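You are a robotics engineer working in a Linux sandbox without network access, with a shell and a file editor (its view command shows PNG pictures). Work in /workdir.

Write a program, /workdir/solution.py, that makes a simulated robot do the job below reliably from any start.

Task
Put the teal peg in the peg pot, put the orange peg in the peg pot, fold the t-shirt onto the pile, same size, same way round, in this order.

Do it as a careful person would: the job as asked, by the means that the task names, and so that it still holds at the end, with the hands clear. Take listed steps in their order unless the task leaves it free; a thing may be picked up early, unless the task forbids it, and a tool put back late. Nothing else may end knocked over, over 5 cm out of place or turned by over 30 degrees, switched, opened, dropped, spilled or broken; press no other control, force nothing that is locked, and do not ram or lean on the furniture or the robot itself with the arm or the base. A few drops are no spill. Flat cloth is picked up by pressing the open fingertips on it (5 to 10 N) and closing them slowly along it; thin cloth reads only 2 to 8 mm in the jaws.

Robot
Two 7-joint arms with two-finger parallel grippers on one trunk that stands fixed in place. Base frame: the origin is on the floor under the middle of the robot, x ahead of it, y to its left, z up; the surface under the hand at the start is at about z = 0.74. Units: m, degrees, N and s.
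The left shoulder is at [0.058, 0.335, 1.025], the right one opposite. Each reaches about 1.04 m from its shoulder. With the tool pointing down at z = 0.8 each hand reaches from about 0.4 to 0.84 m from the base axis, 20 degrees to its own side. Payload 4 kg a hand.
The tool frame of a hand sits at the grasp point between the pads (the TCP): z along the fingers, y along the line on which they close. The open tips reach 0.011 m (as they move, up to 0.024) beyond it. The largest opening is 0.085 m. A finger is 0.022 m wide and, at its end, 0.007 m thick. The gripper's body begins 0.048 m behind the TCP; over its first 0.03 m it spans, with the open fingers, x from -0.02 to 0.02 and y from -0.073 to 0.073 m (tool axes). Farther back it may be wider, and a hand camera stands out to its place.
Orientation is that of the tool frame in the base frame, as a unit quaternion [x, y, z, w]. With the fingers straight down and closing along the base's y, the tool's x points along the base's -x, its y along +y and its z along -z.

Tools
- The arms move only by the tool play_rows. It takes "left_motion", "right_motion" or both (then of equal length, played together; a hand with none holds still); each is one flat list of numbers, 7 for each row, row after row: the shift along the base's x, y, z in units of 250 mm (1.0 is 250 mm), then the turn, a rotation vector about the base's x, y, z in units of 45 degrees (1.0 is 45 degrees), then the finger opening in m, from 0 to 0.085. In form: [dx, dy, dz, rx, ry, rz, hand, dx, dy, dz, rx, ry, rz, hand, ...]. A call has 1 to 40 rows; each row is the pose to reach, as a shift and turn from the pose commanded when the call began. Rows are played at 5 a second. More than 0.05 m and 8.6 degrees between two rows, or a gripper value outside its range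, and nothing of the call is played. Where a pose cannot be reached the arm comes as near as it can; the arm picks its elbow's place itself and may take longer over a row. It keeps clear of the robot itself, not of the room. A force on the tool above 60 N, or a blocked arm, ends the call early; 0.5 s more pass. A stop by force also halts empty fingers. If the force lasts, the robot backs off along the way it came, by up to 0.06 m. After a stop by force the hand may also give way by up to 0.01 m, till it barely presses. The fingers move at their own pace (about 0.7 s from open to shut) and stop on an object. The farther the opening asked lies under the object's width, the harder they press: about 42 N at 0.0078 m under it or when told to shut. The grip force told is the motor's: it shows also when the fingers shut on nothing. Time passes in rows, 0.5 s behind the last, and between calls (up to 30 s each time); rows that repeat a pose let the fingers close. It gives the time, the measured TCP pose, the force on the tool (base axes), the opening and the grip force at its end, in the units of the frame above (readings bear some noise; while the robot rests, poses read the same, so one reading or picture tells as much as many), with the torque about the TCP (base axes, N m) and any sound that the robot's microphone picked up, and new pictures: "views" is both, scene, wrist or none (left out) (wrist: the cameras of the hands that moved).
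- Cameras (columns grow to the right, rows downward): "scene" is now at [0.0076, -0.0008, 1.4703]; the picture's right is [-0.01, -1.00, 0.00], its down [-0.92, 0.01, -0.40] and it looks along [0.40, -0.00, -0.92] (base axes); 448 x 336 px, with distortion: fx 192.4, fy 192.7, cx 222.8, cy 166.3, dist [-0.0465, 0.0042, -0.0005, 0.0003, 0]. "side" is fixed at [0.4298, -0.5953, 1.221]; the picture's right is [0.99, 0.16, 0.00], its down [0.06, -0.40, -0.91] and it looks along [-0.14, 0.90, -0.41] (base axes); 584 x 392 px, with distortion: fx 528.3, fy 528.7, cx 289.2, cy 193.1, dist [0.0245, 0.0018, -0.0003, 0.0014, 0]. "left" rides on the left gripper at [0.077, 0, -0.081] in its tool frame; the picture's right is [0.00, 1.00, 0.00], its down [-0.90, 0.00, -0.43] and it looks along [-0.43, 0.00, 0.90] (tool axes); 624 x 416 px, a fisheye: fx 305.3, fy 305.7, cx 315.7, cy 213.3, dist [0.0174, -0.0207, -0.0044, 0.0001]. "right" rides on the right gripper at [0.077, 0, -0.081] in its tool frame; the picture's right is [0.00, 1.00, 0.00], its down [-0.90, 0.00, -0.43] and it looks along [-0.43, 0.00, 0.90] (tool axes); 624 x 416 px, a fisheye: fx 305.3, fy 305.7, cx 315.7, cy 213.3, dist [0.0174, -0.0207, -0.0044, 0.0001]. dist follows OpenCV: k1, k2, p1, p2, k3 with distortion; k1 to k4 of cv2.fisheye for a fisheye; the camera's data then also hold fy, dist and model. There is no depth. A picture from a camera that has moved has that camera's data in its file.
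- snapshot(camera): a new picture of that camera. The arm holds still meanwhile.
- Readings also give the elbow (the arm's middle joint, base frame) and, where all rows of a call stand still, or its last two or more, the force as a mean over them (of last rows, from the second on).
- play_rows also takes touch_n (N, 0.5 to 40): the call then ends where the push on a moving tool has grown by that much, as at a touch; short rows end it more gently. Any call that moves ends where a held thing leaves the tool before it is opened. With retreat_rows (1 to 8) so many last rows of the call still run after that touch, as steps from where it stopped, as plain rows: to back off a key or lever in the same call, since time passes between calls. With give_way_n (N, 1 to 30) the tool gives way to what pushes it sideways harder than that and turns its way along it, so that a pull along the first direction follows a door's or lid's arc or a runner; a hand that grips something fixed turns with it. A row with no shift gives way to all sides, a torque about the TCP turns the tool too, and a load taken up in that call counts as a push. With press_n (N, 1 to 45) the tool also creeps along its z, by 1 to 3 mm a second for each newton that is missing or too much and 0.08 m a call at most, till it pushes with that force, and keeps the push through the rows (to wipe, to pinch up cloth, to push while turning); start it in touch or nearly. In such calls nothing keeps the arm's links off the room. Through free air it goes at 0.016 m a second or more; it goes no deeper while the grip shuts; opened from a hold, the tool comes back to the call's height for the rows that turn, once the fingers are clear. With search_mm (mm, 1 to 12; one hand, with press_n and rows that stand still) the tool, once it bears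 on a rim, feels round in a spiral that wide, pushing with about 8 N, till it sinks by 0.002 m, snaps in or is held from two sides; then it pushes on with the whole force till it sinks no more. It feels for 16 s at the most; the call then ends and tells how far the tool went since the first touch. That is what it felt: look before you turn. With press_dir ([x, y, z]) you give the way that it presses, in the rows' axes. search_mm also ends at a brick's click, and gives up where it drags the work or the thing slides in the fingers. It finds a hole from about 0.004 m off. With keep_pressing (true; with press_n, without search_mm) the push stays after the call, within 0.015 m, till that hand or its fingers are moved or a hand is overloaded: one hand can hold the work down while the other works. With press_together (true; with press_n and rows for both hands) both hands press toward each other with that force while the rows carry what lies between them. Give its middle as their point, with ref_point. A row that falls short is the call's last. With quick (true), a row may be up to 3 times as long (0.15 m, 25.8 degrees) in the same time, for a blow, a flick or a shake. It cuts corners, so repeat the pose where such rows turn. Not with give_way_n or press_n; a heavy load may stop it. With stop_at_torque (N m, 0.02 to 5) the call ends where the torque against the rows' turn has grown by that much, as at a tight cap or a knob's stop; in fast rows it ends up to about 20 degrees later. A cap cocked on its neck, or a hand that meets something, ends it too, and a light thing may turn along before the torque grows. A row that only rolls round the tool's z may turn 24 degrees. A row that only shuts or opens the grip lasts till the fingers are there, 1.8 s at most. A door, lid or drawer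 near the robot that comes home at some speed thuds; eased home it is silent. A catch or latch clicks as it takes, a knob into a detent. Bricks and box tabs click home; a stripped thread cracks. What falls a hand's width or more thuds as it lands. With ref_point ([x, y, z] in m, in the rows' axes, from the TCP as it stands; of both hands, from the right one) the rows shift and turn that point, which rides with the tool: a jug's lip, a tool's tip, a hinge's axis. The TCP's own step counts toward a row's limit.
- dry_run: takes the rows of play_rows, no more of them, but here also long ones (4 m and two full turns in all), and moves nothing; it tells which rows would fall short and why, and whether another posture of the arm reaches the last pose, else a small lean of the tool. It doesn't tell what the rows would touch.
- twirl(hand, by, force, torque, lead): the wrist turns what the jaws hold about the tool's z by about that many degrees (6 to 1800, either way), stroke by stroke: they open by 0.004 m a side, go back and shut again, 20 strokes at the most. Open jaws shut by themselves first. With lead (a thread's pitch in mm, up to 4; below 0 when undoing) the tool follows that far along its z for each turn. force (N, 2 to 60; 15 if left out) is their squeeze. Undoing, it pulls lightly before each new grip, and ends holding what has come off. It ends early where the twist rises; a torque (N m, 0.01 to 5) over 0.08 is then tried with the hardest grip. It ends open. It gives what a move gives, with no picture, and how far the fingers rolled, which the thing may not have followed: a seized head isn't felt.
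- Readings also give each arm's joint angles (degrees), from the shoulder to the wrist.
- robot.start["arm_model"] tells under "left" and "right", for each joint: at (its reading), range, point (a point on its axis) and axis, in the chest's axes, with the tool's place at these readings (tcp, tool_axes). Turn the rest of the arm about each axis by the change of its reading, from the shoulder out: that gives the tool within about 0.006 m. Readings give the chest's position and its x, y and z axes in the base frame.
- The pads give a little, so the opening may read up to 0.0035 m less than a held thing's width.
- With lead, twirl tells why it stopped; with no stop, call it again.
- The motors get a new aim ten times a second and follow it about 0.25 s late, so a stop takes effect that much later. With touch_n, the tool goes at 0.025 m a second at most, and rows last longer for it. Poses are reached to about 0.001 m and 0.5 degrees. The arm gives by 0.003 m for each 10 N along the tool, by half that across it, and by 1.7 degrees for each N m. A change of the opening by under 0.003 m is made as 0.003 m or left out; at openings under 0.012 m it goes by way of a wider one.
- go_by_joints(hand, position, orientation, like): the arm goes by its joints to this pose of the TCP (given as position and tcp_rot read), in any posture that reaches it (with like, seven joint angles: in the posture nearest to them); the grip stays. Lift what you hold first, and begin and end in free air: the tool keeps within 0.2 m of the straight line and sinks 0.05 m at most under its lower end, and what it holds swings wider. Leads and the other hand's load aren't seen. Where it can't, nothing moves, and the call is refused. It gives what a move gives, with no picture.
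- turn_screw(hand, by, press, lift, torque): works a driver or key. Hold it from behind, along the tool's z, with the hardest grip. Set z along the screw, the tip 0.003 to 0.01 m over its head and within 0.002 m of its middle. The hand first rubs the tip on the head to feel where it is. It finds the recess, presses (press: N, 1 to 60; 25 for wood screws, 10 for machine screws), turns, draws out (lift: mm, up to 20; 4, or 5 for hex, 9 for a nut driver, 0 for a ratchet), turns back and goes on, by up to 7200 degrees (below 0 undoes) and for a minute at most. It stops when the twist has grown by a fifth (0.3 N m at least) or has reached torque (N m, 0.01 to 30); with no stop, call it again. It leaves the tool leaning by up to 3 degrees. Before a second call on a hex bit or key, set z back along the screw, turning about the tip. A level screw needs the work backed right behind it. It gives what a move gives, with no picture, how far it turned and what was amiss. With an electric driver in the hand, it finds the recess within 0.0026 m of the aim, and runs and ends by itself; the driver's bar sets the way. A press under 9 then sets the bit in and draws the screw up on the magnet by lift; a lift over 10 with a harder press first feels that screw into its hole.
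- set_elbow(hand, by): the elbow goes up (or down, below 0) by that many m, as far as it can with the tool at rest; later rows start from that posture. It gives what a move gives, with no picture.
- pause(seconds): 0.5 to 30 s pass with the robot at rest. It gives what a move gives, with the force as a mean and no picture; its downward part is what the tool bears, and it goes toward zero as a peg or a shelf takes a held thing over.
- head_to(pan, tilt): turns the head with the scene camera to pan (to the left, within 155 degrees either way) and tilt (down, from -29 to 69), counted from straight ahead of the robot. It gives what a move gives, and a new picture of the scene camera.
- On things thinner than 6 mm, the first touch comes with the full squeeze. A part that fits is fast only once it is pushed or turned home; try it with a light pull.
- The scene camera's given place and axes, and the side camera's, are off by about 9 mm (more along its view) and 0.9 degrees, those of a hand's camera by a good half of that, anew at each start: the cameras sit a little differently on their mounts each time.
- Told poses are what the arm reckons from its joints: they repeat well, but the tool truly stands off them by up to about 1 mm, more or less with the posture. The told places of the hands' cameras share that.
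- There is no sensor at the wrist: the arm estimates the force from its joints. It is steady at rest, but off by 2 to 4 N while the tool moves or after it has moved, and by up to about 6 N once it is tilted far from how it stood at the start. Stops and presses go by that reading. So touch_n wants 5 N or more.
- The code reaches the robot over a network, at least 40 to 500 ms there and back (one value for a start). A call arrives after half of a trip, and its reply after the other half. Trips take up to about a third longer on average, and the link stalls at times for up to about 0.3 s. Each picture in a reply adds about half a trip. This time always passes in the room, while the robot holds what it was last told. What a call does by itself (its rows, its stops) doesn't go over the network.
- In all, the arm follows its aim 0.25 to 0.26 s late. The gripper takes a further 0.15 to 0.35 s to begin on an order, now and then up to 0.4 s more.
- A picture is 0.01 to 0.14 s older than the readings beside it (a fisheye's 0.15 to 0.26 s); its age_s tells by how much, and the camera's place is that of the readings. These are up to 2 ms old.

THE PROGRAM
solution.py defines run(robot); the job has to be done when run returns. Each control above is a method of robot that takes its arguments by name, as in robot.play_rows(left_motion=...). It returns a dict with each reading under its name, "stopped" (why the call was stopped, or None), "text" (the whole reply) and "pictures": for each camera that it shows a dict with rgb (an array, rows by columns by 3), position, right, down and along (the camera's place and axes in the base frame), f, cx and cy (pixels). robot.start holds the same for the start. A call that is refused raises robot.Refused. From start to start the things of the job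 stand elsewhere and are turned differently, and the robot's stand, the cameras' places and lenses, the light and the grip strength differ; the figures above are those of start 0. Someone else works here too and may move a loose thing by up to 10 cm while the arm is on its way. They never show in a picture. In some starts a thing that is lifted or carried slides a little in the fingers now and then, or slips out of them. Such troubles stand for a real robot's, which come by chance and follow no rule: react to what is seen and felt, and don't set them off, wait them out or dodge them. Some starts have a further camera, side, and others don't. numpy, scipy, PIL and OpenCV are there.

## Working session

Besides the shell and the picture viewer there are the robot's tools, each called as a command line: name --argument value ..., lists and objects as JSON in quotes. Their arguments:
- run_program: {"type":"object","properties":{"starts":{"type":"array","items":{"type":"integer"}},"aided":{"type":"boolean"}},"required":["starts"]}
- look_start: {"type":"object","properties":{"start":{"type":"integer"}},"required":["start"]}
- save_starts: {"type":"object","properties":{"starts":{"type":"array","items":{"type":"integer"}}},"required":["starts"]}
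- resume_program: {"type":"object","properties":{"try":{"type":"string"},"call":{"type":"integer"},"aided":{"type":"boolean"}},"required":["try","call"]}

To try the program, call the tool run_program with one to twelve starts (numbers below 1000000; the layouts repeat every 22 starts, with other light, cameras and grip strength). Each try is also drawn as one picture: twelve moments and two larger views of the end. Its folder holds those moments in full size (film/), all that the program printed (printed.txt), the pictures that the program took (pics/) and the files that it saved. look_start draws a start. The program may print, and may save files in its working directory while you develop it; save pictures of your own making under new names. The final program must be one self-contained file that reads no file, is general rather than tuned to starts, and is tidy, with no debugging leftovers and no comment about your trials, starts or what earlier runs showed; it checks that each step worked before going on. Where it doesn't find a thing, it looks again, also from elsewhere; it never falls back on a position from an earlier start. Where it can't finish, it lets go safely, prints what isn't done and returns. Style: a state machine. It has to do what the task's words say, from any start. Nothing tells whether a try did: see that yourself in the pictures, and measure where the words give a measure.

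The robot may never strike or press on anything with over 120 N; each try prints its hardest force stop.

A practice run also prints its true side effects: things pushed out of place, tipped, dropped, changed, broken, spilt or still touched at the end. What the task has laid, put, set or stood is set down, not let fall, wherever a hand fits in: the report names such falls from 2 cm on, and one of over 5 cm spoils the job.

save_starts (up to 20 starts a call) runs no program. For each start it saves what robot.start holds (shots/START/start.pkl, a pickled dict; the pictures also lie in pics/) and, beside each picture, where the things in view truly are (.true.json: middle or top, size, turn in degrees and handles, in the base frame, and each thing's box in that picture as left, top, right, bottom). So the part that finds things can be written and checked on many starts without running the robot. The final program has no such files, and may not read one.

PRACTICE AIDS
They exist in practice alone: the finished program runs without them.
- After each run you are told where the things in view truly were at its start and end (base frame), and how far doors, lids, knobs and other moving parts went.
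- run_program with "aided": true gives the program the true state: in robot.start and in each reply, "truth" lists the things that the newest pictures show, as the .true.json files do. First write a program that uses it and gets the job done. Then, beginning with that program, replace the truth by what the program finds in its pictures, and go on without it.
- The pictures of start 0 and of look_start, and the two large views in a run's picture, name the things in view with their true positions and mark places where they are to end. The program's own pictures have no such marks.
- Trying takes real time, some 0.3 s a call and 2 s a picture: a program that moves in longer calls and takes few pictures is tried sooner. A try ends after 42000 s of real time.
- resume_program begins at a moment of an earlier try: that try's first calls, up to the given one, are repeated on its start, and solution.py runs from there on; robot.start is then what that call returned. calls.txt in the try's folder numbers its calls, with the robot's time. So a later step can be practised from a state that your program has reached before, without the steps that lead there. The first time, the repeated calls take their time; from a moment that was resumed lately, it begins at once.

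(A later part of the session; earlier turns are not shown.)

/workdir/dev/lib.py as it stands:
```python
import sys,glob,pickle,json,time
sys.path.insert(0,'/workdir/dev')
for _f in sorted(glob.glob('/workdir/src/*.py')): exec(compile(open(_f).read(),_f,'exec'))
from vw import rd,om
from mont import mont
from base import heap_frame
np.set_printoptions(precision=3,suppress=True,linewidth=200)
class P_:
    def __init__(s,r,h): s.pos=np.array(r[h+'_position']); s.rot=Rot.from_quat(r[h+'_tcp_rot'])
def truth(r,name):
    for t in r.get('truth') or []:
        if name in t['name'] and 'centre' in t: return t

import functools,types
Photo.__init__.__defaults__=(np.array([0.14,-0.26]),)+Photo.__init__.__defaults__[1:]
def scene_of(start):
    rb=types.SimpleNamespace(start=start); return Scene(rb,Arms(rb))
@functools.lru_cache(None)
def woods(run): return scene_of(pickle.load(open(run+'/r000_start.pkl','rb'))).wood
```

run_program --starts '[94,95,99,90,82,84,97,92,88,79,98,104]' --aided true

```text
start 94: the program ran to its end; ended at 334 s after 116 calls; force stops 0; side effects: none; picture: runs/013_start94/film.png
truly, at the start (base frame, m): teal peg middle [0.403, 0.175, 0.754], turned 16.0 degrees; peg pot top [0.51, 0.222, 0.75], turned -96.0 degrees; orange peg middle [0.261, 0.206, 0.748], turned 77.0 degrees; yellow t-shirt middle [0.442, -0.054, 0.775], its own corners (two of the hem, then the upper outer ends) [[0.398, -0.04, 0.743], [0.433, -0.063, 0.741], [0.454, -0.138, 0.741], [0.466, 0.048, 0.741]], the middle of its top edge [0.497, -0.062, 0.746], 21% lying open; peg pot middle [0.51, 0.222, 0.766], turned -96.0 degrees; peg mat middle [0.445, 0.228, 0.743], turned -96.0 degrees
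truly, at the end (base frame, m): teal peg middle [0.518, 0.242, 0.758], turned -6.0 degrees; peg pot top [0.51, 0.222, 0.75], turned -96.0 degrees; orange peg middle [0.513, 0.205, 0.758], turned -10.0 degrees; yellow t-shirt middle [0.454, -0.407, 0.779], its own corners (two of the hem, then the upper outer ends) [[0.596, -0.53, 0.804], [0.469, -0.482, 0.812], [0.369, -0.336, 0.766], [0.377, -0.353, 0.751]], the middle of its top edge [0.411, -0.249, 0.742], 39% lying open; folded blue t-shirt middle [0.507, -0.496, 0.78], turned -111.0 degrees; folded green t-shirt middle [0.517, -0.493, 0.759], turned -114.0 degrees; clothes board middle [0.514, -0.494, 0.744], turned -112.0 degrees; peg mat middle [0.445, 0.228, 0.743], turned -96.0 degrees
on pile [-0.19670095 -0.06088182] [0.1069958  0.20441117] 0.22871263412974446 0.190311531977113 0.045473416720247364

start 95: the program ran to its end; ended at 242 s after 90 calls; force stops 0; side effects: none; picture: runs/013_start95/film.png
truly, at the start (base frame, m): teal peg middle [0.393, 0.145, 0.752], turned 154.0 degrees; peg pot top [0.599, 0.168, 0.75], turned -86.0 degrees; orange peg middle [0.467, 0.083, 0.754], turned -76.0 degrees; yellow t-shirt middle [0.451, -0.126, 0.775], its own corners (two of the hem, then the upper outer ends) [[0.405, -0.124, 0.743], [0.445, -0.137, 0.741], [0.485, -0.204, 0.741], [0.449, -0.021, 0.741]], the middle of its top edge [0.506, -0.12, 0.746], 20% lying open; peg mat middle [0.534, 0.164, 0.743], turned -86.0 degrees; peg pot middle [0.599, 0.168, 0.766], turned -86.0 degrees
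truly, at the end (base frame, m): teal peg middle [0.601, 0.188, 0.758], turned -176.0 degrees; peg pot top [0.599, 0.168, 0.75], turned -86.0 degrees; orange peg middle [0.599, 0.148, 0.758], turned 2.0 degrees; yellow t-shirt middle [0.53, -0.144, 0.749], its own corners (two of the hem, then the upper outer ends) [[0.745, -0.114, 0.757], [0.741, -0.174, 0.761], [0.444, -0.121, 0.762], [0.466, -0.171, 0.747]], the middle of its top edge [0.342, -0.148, 0.742], 49% lying open; peg pot middle [0.599, 0.168, 0.766], turned -86.0 degrees; peg mat middle [0.534, 0.164, 0.743], turned -86.0 degrees; folded blue t-shirt middle [0.544, -0.567, 0.78], turned -116.0 degrees; folded green t-shirt middle [0.553, -0.563, 0.759], turned -118.0 degrees; clothes board middle [0.551, -0.565, 0.744], turned -117.0 degrees
Stuck: the step fold_across keeps failing

start 99: the program ran to its end; ended at 322 s after 117 calls; force stops 0; side effects: none; picture: runs/013_start99/film.png
truly, at the start (base frame, m): teal peg middle [0.318, -0.009, 0.748], turned 2.0 degrees; peg pot top [0.572, 0.084, 0.75], turned -110.0 degrees; orange peg middle [0.447, 0.032, 0.752], turned -118.0 degrees; yellow t-shirt middle [0.503, -0.225, 0.775], its own corners (two of the hem, then the upper outer ends) [[0.458, -0.238, 0.743], [0.5, -0.238, 0.741], [0.559, -0.289, 0.741], [0.467, -0.127, 0.741]], the middle of its top edge [0.553, -0.203, 0.746], 21% lying open; peg mat middle [0.511, 0.106, 0.743], turned -110.0 degrees; peg pot middle [0.572, 0.084, 0.766], turned -110.0 degrees
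truly, at the end (base frame, m): teal peg middle [0.582, 0.102, 0.758], turned -20.0 degrees; peg pot top [0.572, 0.084, 0.75], turned -110.0 degrees; orange peg middle [0.568, 0.063, 0.758], turned 160.0 degrees; yellow t-shirt middle [0.459, -0.582, 0.781], its own corners (two of the hem, then the upper outer ends) [[0.473, -0.657, 0.819], [0.509, -0.647, 0.83], [0.436, -0.52, 0.775], [0.41, -0.526, 0.755]], the middle of its top edge [0.414, -0.424, 0.742], 36% lying open; folded blue t-shirt middle [0.517, -0.669, 0.78], turned -114.0 degrees; folded green t-shirt middle [0.526, -0.664, 0.759], turned -117.0 degrees; clothes board middle [0.523, -0.667, 0.744], turned -116.0 degrees
on pile [-0.17881365 -0.06224179] [0.10182818 0.19202186] 0.22879457801014605 0.19031936214278583 0.039659168633101975

start 90: the program ran to its end; ended at 239 s after 90 calls; force stops 0; side effects: none; picture: runs/013_start90/film.png
truly, at the start (base frame, m): teal peg middle [0.346, 0.082, 0.748], turned 167.0 degrees; peg pot top [0.616, 0.165, 0.75], turned -85.0 degrees; orange peg middle [0.478, 0.106, 0.754], turned -52.0 degrees; yellow t-shirt middle [0.473, -0.146, 0.775], its own corners (two of the hem, then the upper outer ends) [[0.426, -0.145, 0.743], [0.466, -0.157, 0.741], [0.507, -0.224, 0.741], [0.468, -0.042, 0.741]], the middle of its top edge [0.527, -0.14, 0.746], 20% lying open; peg mat middle [0.552, 0.159, 0.743], turned -85.0 degrees; peg pot middle [0.616, 0.165, 0.766], turned -85.0 degrees
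truly, at the end (base frame, m): teal peg middle [0.617, 0.183, 0.758], turned -173.0 degrees; peg pot top [0.617, 0.164, 0.75], turned -85.0 degrees; orange peg middle [0.62, 0.145, 0.758], turned 5.0 degrees; yellow t-shirt middle [0.522, -0.108, 0.749], its own corners (two of the hem, then the upper outer ends) [[0.74, -0.082, 0.751], [0.741, -0.111, 0.753], [0.436, -0.103, 0.76], [0.437, -0.141, 0.747]], the middle of its top edge [0.327, -0.115, 0.742], 49% lying open; peg mat middle [0.552, 0.159, 0.743], turned -85.0 degrees; peg pot middle [0.617, 0.164, 0.766], turned -85.0 degrees; folded blue t-shirt middle [0.499, -0.565, 0.78], turned -111.0 degrees; folded green t-shirt middle [0.508, -0.562, 0.759], turned -113.0 degrees; clothes board middle [0.505, -0.563, 0.744], turned -112.0 degrees
Stuck: the step fold_across keeps failing

start 82: the program ran to its end; ended at 250 s after 89 calls; force stops 0; side effects: none; picture: runs/013_start82/film.png
truly, at the start (base frame, m): teal peg middle [0.513, 0.11, 0.754], turned -179.0 degrees; peg pot top [0.682, 0.12, 0.75], turned -79.0 degrees; orange peg middle [0.508, 0.267, 0.748], turned 13.0 degrees; yellow t-shirt middle [0.506, -0.068, 0.775], its own corners (two of the hem, then the upper outer ends) [[0.46, -0.058, 0.743], [0.497, -0.078, 0.741], [0.526, -0.151, 0.741], [0.52, 0.036, 0.741]], the middle of its top edge [0.561, -0.072, 0.746], 20% lying open; peg mat middle [0.629, 0.141, 0.743], turned -86.0 degrees; peg pot middle [0.682, 0.12, 0.766], turned -79.0 degrees
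truly, at the end (base frame, m): teal peg middle [0.68, 0.138, 0.758], turned -167.0 degrees; peg pot top [0.682, 0.12, 0.75], turned -79.0 degrees; orange peg middle [0.687, 0.1, 0.758], turned 11.0 degrees; yellow t-shirt middle [0.551, -0.126, 0.749], its own corners (two of the hem, then the upper outer ends) [[0.75, -0.153, 0.76], [0.761, -0.168, 0.754], [0.475, -0.103, 0.764], [0.493, -0.113, 0.75]], the middle of its top edge [0.361, -0.112, 0.742], 51% lying open; peg pot middle [0.682, 0.12, 0.766], turned -79.0 degrees; peg mat middle [0.629, 0.141, 0.743], turned -86.0 degrees; folded blue t-shirt middle [0.601, -0.503, 0.78], turned -88.0 degrees; folded green t-shirt middle [0.611, -0.499, 0.759], turned -91.0 degrees; clothes board middle [0.606, -0.498, 0.744], turned -90.0 degrees
Stuck: the step fold_across keeps failing

start 84: the program ran to its end; ended at 287 s after 117 calls; force stops 0; side effects: none; picture: runs/013_start84/film.png
truly, at the start (base frame, m): teal peg middle [0.412, 0.047, 0.751], turned 37.0 degrees; peg pot top [0.308, 0.103, 0.748], turned 166.0 degrees; orange peg middle [0.474, 0.105, 0.754], turned -25.0 degrees; yellow t-shirt middle [0.477, -0.161, 0.775], its own corners (two of the hem, then the upper outer ends) [[0.431, -0.165, 0.743], [0.472, -0.173, 0.741], [0.52, -0.235, 0.741], [0.462, -0.058, 0.741]], the middle of its top edge [0.531, -0.149, 0.746], 21% lying open; peg mat middle [0.473, 0.132, 0.743], turned -106.0 degrees; peg pot middle [0.307, 0.103, 0.764], turned 166.0 degrees
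truly, at the end (base frame, m): teal peg middle [0.289, 0.103, 0.755], turned -105.0 degrees; peg pot top [0.31, 0.101, 0.748], turned 164.0 degrees; orange peg middle [0.325, 0.091, 0.757], turned -106.0 degrees; yellow t-shirt middle [0.382, -0.479, 0.789], its own corners (two of the hem, then the upper outer ends) [[0.38, -0.568, 0.836], [0.486, -0.586, 0.804], [0.385, -0.404, 0.78], [0.325, -0.434, 0.759]], the middle of its top edge [0.357, -0.355, 0.741], 30% lying open; folded blue t-shirt middle [0.421, -0.558, 0.78], turned -101.0 degrees; folded green t-shirt middle [0.43, -0.559, 0.759], turned -104.0 degrees; clothes board middle [0.426, -0.554, 0.744], turned -103.0 degrees
on pile [-0.15075842 -0.06837473] [0.09122523 0.18117957] 0.22791025976244167 0.18945303798170593 0.036715945878135973

start 97: the program ran to its end; ended at 345 s after 115 calls; force stops 0; side effects: none; picture: runs/013_start97/film.png
truly, at the start (base frame, m): teal peg middle [0.589, 0.119, 0.754], turned -25.0 degrees; peg pot top [0.718, 0.106, 0.75], turned -87.0 degrees; orange peg middle [0.456, 0.129, 0.748], turned -166.0 degrees; yellow t-shirt middle [0.685, -0.176, 0.775], its own corners (two of the hem, then the upper outer ends) [[0.64, -0.189, 0.743], [0.682, -0.189, 0.741], [0.742, -0.239, 0.741], [0.648, -0.078, 0.741]], the middle of its top edge [0.735, -0.153, 0.746], 21% lying open
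truly, at the end (base frame, m): teal peg middle [0.72, 0.125, 0.758], turned 1.0 degrees; peg pot top [0.718, 0.106, 0.75], turned -87.0 degrees; orange peg middle [0.72, 0.085, 0.758], turned -175.0 degrees; yellow t-shirt middle [0.637, -0.55, 0.811], its own corners (two of the hem, then the upper outer ends) [[0.745, -0.509, 0.804], [0.657, -0.569, 0.818], [0.605, -0.552, 0.802], [0.611, -0.565, 0.824]], the middle of its top edge [0.674, -0.554, 0.808], 24% lying open; folded blue t-shirt middle [0.651, -0.544, 0.78], turned -82.0 degrees; folded green t-shirt middle [0.663, -0.533, 0.759], turned -84.0 degrees; clothes board middle [0.656, -0.539, 0.744], turned -83.0 degrees
on pile [-0.11585361 -0.10255391] [0.11184741 0.10166029] 0.22661157791449743 0.18937571785416268 0.03643009815463238

start 92: the program ran to its end; ended at 359 s after 119 calls; force stops 0; side effects: none; picture: runs/013_start92/film.png
truly, at the start (base frame, m): teal peg middle [0.415, 0.171, 0.753], turned 37.0 degrees; peg pot top [0.614, 0.183, 0.75], turned -89.0 degrees; orange peg middle [0.512, 0.181, 0.754], turned -95.0 degrees; yellow t-shirt middle [0.531, -0.216, 0.775], its own corners (two of the hem, then the upper outer ends) [[0.485, -0.207, 0.743], [0.522, -0.226, 0.741], [0.552, -0.299, 0.741], [0.543, -0.112, 0.741]], the middle of its top edge [0.586, -0.219, 0.746], 20% lying open; peg mat middle [0.549, 0.182, 0.743], turned -89.0 degrees; peg pot middle [0.614, 0.183, 0.766], turned -89.0 degrees
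truly, at the end (base frame, m): teal peg middle [0.616, 0.205, 0.758], turned 0.0 degrees; peg pot top [0.614, 0.183, 0.75], turned -89.0 degrees; orange peg middle [0.617, 0.163, 0.758], turned -180.0 degrees; yellow t-shirt middle [0.466, -0.498, 0.791], its own corners (two of the hem, then the upper outer ends) [[0.567, -0.509, 0.819], [0.605, -0.545, 0.813], [0.407, -0.48, 0.81], [0.407, -0.456, 0.76]], the middle of its top edge [0.383, -0.389, 0.742], 36% lying open; folded blue t-shirt middle [0.5, -0.55, 0.78], turned -72.0 degrees; folded green t-shirt middle [0.509, -0.54, 0.759], turned -74.0 degrees; clothes board middle [0.503, -0.544, 0.744], turned -73.0 degrees
on pile [-0.11773837 -0.08821716] [0.11977893 0.17290676] 0.22773800245258868 0.19082813508835594 0.04389951575194346

start 88: the program ran to its end; ended at 329 s after 117 calls; force stops 0; side effects: none; picture: runs/013_start88/film.png
truly, at the start (base frame, m): teal peg middle [0.343, 0.136, 0.748], turned -1.0 degrees; peg pot top [0.522, 0.25, 0.75], turned -118.0 degrees; orange peg middle [0.369, 0.228, 0.752], turned -71.0 degrees; yellow t-shirt middle [0.351, -0.04, 0.775], its own corners (two of the hem, then the upper outer ends) [[0.305, -0.037, 0.743], [0.344, -0.051, 0.741], [0.383, -0.119, 0.741], [0.351, 0.065, 0.741]], the middle of its top edge [0.406, -0.036, 0.746], 21% lying open; peg pot middle [0.522, 0.25, 0.766], turned -118.0 degrees; peg mat middle [0.465, 0.281, 0.743], turned -118.0 degrees
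truly, at the end (base frame, m): teal peg middle [0.534, 0.269, 0.758], turned -30.0 degrees; peg pot top [0.522, 0.25, 0.75], turned -118.0 degrees; orange peg middle [0.516, 0.234, 0.758], turned -30.0 degrees; yellow t-shirt middle [0.361, -0.424, 0.798], its own corners (two of the hem, then the upper outer ends) [[0.454, -0.403, 0.805], [0.489, -0.461, 0.805], [0.331, -0.426, 0.813], [0.301, -0.395, 0.796]], the middle of its top edge [0.327, -0.307, 0.742], 32% lying open; folded blue t-shirt middle [0.377, -0.467, 0.78], turned -70.0 degrees; folded green t-shirt middle [0.386, -0.458, 0.759], turned -72.0 degrees; clothes board middle [0.38, -0.461, 0.744], turned -71.0 degrees; peg mat middle [0.465, 0.281, 0.743], turned -118.0 degrees; peg pot middle [0.522, 0.25, 0.766], turned -118.0 degrees
on pile [-0.08754437 -0.09203348] [0.11976202 0.15078412] 0.22761453629183143 0.19028937017729433 0.03993328744614823

start 79: the program ran to its end; ended at 295 s after 122 calls; force stops 0; side effects: none; picture: runs/013_start79/film.png
truly, at the start (base frame, m): teal peg middle [0.409, 0.132, 0.748], turned -31.0 degrees; peg pot top [0.687, 0.137, 0.75], turned -113.0 degrees; orange peg middle [0.56, 0.107, 0.754], turned 95.0 degrees; yellow t-shirt middle [0.539, -0.116, 0.775], its own corners (two of the hem, then the upper outer ends) [[0.496, -0.132, 0.743], [0.537, -0.129, 0.741], [0.6, -0.176, 0.741], [0.496, -0.021, 0.741]], the middle of its top edge [0.588, -0.09, 0.746], 21% lying open; folded blue t-shirt middle [0.558, -0.483, 0.78], turned -80.0 degrees; folded green t-shirt middle [0.569, -0.471, 0.759], turned -83.0 degrees; clothes board middle [0.562, -0.478, 0.744], turned -82.0 degrees; peg mat middle [0.627, 0.162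, 0.743], turned -113.0 degrees; peg pot middle [0.687, 0.137, 0.766], turned -113.0 degrees
truly, at the end (base frame, m): teal peg middle [0.701, 0.159, 0.758], turned -23.0 degrees; peg pot top [0.687, 0.136, 0.75], turned -113.0 degrees; orange peg middle [0.684, 0.121, 0.758], turned 158.0 degrees; yellow t-shirt middle [0.506, -0.431, 0.789], its own corners (two of the hem, then the upper outer ends) [[0.657, -0.442, 0.82], [0.674, -0.511, 0.811], [0.455, -0.445, 0.816], [0.42, -0.406, 0.769]], the middle of its top edge [0.414, -0.32, 0.742], 39% lying open; folded blue t-shirt middle [0.558, -0.483, 0.78], turned -80.0 degrees; folded green t-shirt middle [0.569, -0.471, 0.759], turned -83.0 degrees; clothes board middle [0.562, -0.478, 0.744], turned -82.0 degrees
on pile [-0.15850702 -0.08085852] [0.11951002 0.18315985] 0.22712134152334262 0.18826488527480137 0.048300978503375315

start 98: the program ran to its end; ended at 312 s after 115 calls; force stops 0; side effects: none; picture: runs/013_start98/film.png
truly, at the start (base frame, m): teal peg middle [0.47, 0.166, 0.748], turned -97.0 degrees; peg pot top [0.722, 0.18, 0.75], turned -93.0 degrees; orange peg middle [0.6, 0.158, 0.754], turned -3.0 degrees; yellow t-shirt middle [0.631, -0.176, 0.775], its own corners (two of the hem, then the upper outer ends) [[0.589, -0.194, 0.743], [0.63, -0.189, 0.741], [0.695, -0.233, 0.741], [0.584, -0.083, 0.741]], the middle of its top edge [0.679, -0.148, 0.746], 21% lying open; peg mat middle [0.658, 0.184, 0.743], turned -93.0 degrees; peg pot middle [0.722, 0.18, 0.766], turned -93.0 degrees; folded blue t-shirt middle [0.592, -0.532, 0.78], turned -63.0 degrees; folded green t-shirt middle [0.599, -0.528, 0.759], turned -66.0 degrees; clothes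 board middle [0.595, -0.526, 0.744], turned -64.0 degrees
truly, at the end (base frame, m): teal peg middle [0.731, 0.2, 0.758], turned 175.0 degrees; peg pot top [0.723, 0.183, 0.75], turned -96.0 degrees; orange peg middle [0.724, 0.161, 0.758], turned -7.0 degrees; yellow t-shirt middle [0.592, -0.535, 0.811], its own corners (two of the hem, then the upper outer ends) [[0.635, -0.494, 0.798], [0.646, -0.531, 0.799], [0.586, -0.547, 0.817], [0.646, -0.587, 0.815]], the middle of its top edge [0.677, -0.492, 0.792], 23% lying open; folded blue t-shirt middle [0.592, -0.532, 0.78], turned -63.0 degrees; folded green t-shirt middle [0.599, -0.528, 0.759], turned -66.0 degrees; clothes board middle [0.595, -0.526, 0.744], turned -64.0 degrees
on pile [-0.08613709 -0.09551064] [0.11963977 0.0981639 ] 0.22726657018400398 0.1903668672017127 0.03290311300461274

start 104: the program ran to its end; ended at 333 s after 107 calls; force stops 0; side effects: none; picture: runs/013_start104/film.png
truly, at the start (base frame, m): teal peg middle [0.513, 0.11, 0.754], turned -179.0 degrees; peg pot top [0.682, 0.12, 0.75], turned -79.0 degrees; orange peg middle [0.508, 0.267, 0.748], turned 13.0 degrees; yellow t-shirt middle [0.506, -0.068, 0.775], its own corners (two of the hem, then the upper outer ends) [[0.46, -0.058, 0.743], [0.497, -0.078, 0.741], [0.526, -0.151, 0.741], [0.52, 0.036, 0.741]], the middle of its top edge [0.561, -0.072, 0.746], 20% lying open; peg pot middle [0.682, 0.12, 0.766], turned -79.0 degrees; peg mat middle [0.629, 0.141, 0.743], turned -86.0 degrees; folded blue t-shirt middle [0.601, -0.503, 0.78], turned -88.0 degrees
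truly, at the end (base frame, m): teal peg middle [0.682, 0.141, 0.758], turned -172.0 degrees; peg pot top [0.682, 0.12, 0.75], turned -79.0 degrees; orange peg middle [0.686, 0.103, 0.758], turned 12.0 degrees; yellow t-shirt middle [0.598, -0.506, 0.806], its own corners (two of the hem, then the upper outer ends) [[0.686, -0.464, 0.801], [0.701, -0.538, 0.804], [0.556, -0.531, 0.8], [0.624, -0.493, 0.81]], the middle of its top edge [0.699, -0.523, 0.798], 24% lying open; folded blue t-shirt middle [0.601, -0.503, 0.78], turned -88.0 degrees; folded green t-shirt middle [0.611, -0.499, 0.759], turned -91.0 degrees; clothes board middle [0.606, -0.498, 0.744], turned -90.0 degrees
on pile [-0.10362748 -0.09642605] [0.11352713 0.09183739] 0.22781396934592668 0.19065148662374692 0.03543567003482161
```

```bash
cd /workdir && for s in 94 95 99 90 82 84 97 92 88 79 98 104; do echo "== $s"; grep -E "TRY (fold_across|stack)" runs/013_start$s/log.txt | sed 's/np.float64//g' | cut -c1-150; done; awk '/== fold_across/,0' runs/013_start95/log.txt | cut -c1-330 | head -30; HALF=0.2 python dev/looks.py 013 "[94,99,84,97,92,88,79,98,104,95,90,82]" fold_second,fold_across,inspect 0.0014 6 1
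```

```text
== 94
    TRY fold_across 0 {'left': (0.0032, 6), 'right': (0.0032, 7)}
    TRY stack 0 {'right': (0.0064, 12)}
== 95
== 99
    TRY fold_across 0 {'left': (0.0029, 6), 'right': (0.0039, 8)}
    TRY stack 0 {'right': (0.0036, 14)}
== 90
== 82
== 84
    TRY fold_across 0 {'left': (0.004, 7), 'right': (0.002, 5)}
    TRY stack 0 {'right': (0.0036, 10)}
== 97
    TRY fold_across 0 {'left': (0.0036, 5), 'right': (0.004, 4)}
    TRY stack 0 {'right': (0.0068, 14)}
== 92
    TRY fold_across 0 {'left': (0.0032, 6), 'right': (0.004, 9)}
    TRY stack 0 {'left': (0.0028, 7), 'right': (0.0072, 16)}
== 88
    TRY fold_across 0 {'left': (0.0039, 7), 'right': (0.0031, 8)}
    TRY stack 0 {'left': (0.0036, 12), 'right': (0.0067, 18)}
== 79
    TRY fold_across 0 {'left': (0.0035, 6), 'right': (0.0032, 7)}
    TRY stack 0 {'left': (0.0049, 11), 'right': (0.0051, 14)}
== 98
    TRY fold_across_collar 0 {'left': (0.0032, 9), 'right': (0.0043, 8)}
    TRY stack_level 0 {'left': (0.0089, 7), 'right': (0.0067, 9)}
== 104
    TRY fold_across_collar 0 {'left': (0.0036, 6), 'right': (0.0065, 10)}
    TRY stack_level 0 {'left': (0.0072, 8), 'right': (0.0072, 15)}
== fold_across
    PINCH {'tag': 'fold_across', 'call': 87, 'hands': {'left': ([0.7439, -0.0723, 0.7423], 133.6, 0.03, 0.0), 'right': ([0.7469, -0.1876, 0.7423], 233.6, 0.03, 0.0)}}
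87 [+3135] fold_across look<spread play_rows n3 t238.1  | l [0.537, -0.028, 1.017] F[1.4, 0.3, 0.1] w0.0853 j[38, 42, 2, 50, -2, 88, -129] | r [0.552, -0.268, 1.017] F[1.4, 1.4, -1.1] w0.0853 j[16, 27, 15, 77, -7, 77, -88]
      TRUE own [[0.745, -0.114, 0.757], [0.741, -0.174, 0.761], [0.444, -0.121, 0.762], [0.466, -0.171, 0.747]] neck [0.342, -0.148, 0.742] open 0.49 top 0.79 corners [[0.331, -0.095, 0.742], [0.346, -0.235, 0.746], [0.759, -0.199, 0.742], [0.751, -0.051, 0.742]]
    spread {'origin': [0.3297, -0.1618], 'angle': 3.6} len 0.436 area 0.0712
== fold_across
    PINCH {'tag': 'fold_across', 'call': 88, 'hands': {'left': ([0.7417, -0.0699, 0.7423], 133.9, 0.03, 0.0), 'right': ([0.7495, -0.1865, 0.7423], 233.9, 0.03, 0.0)}}
88 [+3141] fold_across look<spread play_rows n3 t239.5  | l [0.538, -0.027, 1.017] F[-0.2, -0.5, 0.0] w0.0853 j[37, 42, 2, 50, -2, 88, -129] | r [0.554, -0.268, 1.018] F[1.1, 1.4, -2.1] w0.0853 j[16, 27, 15, 76, -7, 77, -88]
      TRUE own [[0.745, -0.114, 0.757], [0.741, -0.174, 0.761], [0.444, -0.121, 0.762], [0.466, -0.171, 0.747]] neck [0.342, -0.148, 0.742] open 0.49 top 0.79 corners [[0.331, -0.095, 0.742], [0.346, -0.235, 0.746], [0.759, -0.199, 0.742], [0.751, -0.051, 0.742]]
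    spread {'origin': [0.3285, -0.162], 'angle': 3.9} len 0.436 area 0.071
== fold_across
    PINCH {'tag': 'fold_across', 'call': 89, 'hands': {'left': ([0.7415, -0.0702, 0.7423], 133.8, 0.03, 0.0), 'right': ([0.7491, -0.1844, 0.7423], 233.8, 0.03, 0.0)}}
89 [+3147] fold_across look<spread play_rows n3 t240.9  | l [0.538, -0.027, 1.018] F[-0.2, -0.4, 0.1] w0.0853 j[37, 42, 2, 50, -2, 88, -129] | r [0.554, -0.267, 1.018] F[2.2, 1.1, -1.5] w0.0853 j[16, 27, 15, 77, -7, 77, -88]
      TRUE own [[0.745, -0.114, 0.757], [0.741, -0.174, 0.761], [0.444, -0.121, 0.762], [0.466, -0.171, 0.747]] neck [0.342, -0.148, 0.742] open 0.49 top 0.79 corners [[0.331, -0.095, 0.742], [0.346, -0.235, 0.746], [0.759, -0.199, 0.742], [0.751, -0.051, 0.742]]
    spread {'origin': [0.3286, -0.1615], 'angle': 3.8} len 0.436 area 0.071
== fold_across
    PINCH {'tag': 'fold_across', 'call': 90, 'hands': {'left': ([0.7411, -0.0694, 0.7423], 133.9, 0.03, 0.0), 'right': ([0.7494, -0.1864, 0.7423], 233.9, 0.03, 0.0)}}
90 [+3154] fold_across look<spread play_rows n3 t242.3  | l [0.538, -0.026, 1.017] F[0.6, -0.3, -0.2] w0.0853 j[37, 42, 2, 50, -2, 88, -129] | r [0.554, -0.267, 1.018] F[2.2, 1.1, -1.5] w0.0853 j[16, 27, 15, 77, -7, 77, -88]
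      TRUE own [[0.745, -0.114, 0.757], [0.741, -0.174, 0.761], [0.444, -0.121, 0.762], [0.466, -0.171, 0.747]] neck [0.342, -0.148, 0.742] open 0.49 top 0.79 corners [[0.331, -0.095, 0.742], [0.346, -0.235, 0.746], [0.759, -0.199, 0.742], [0.751, -0.051, 0.742]]
    spread {'origin': [0.3287, -0.1617], 'angle': 3.9} len 0.436 area 0.0711
```

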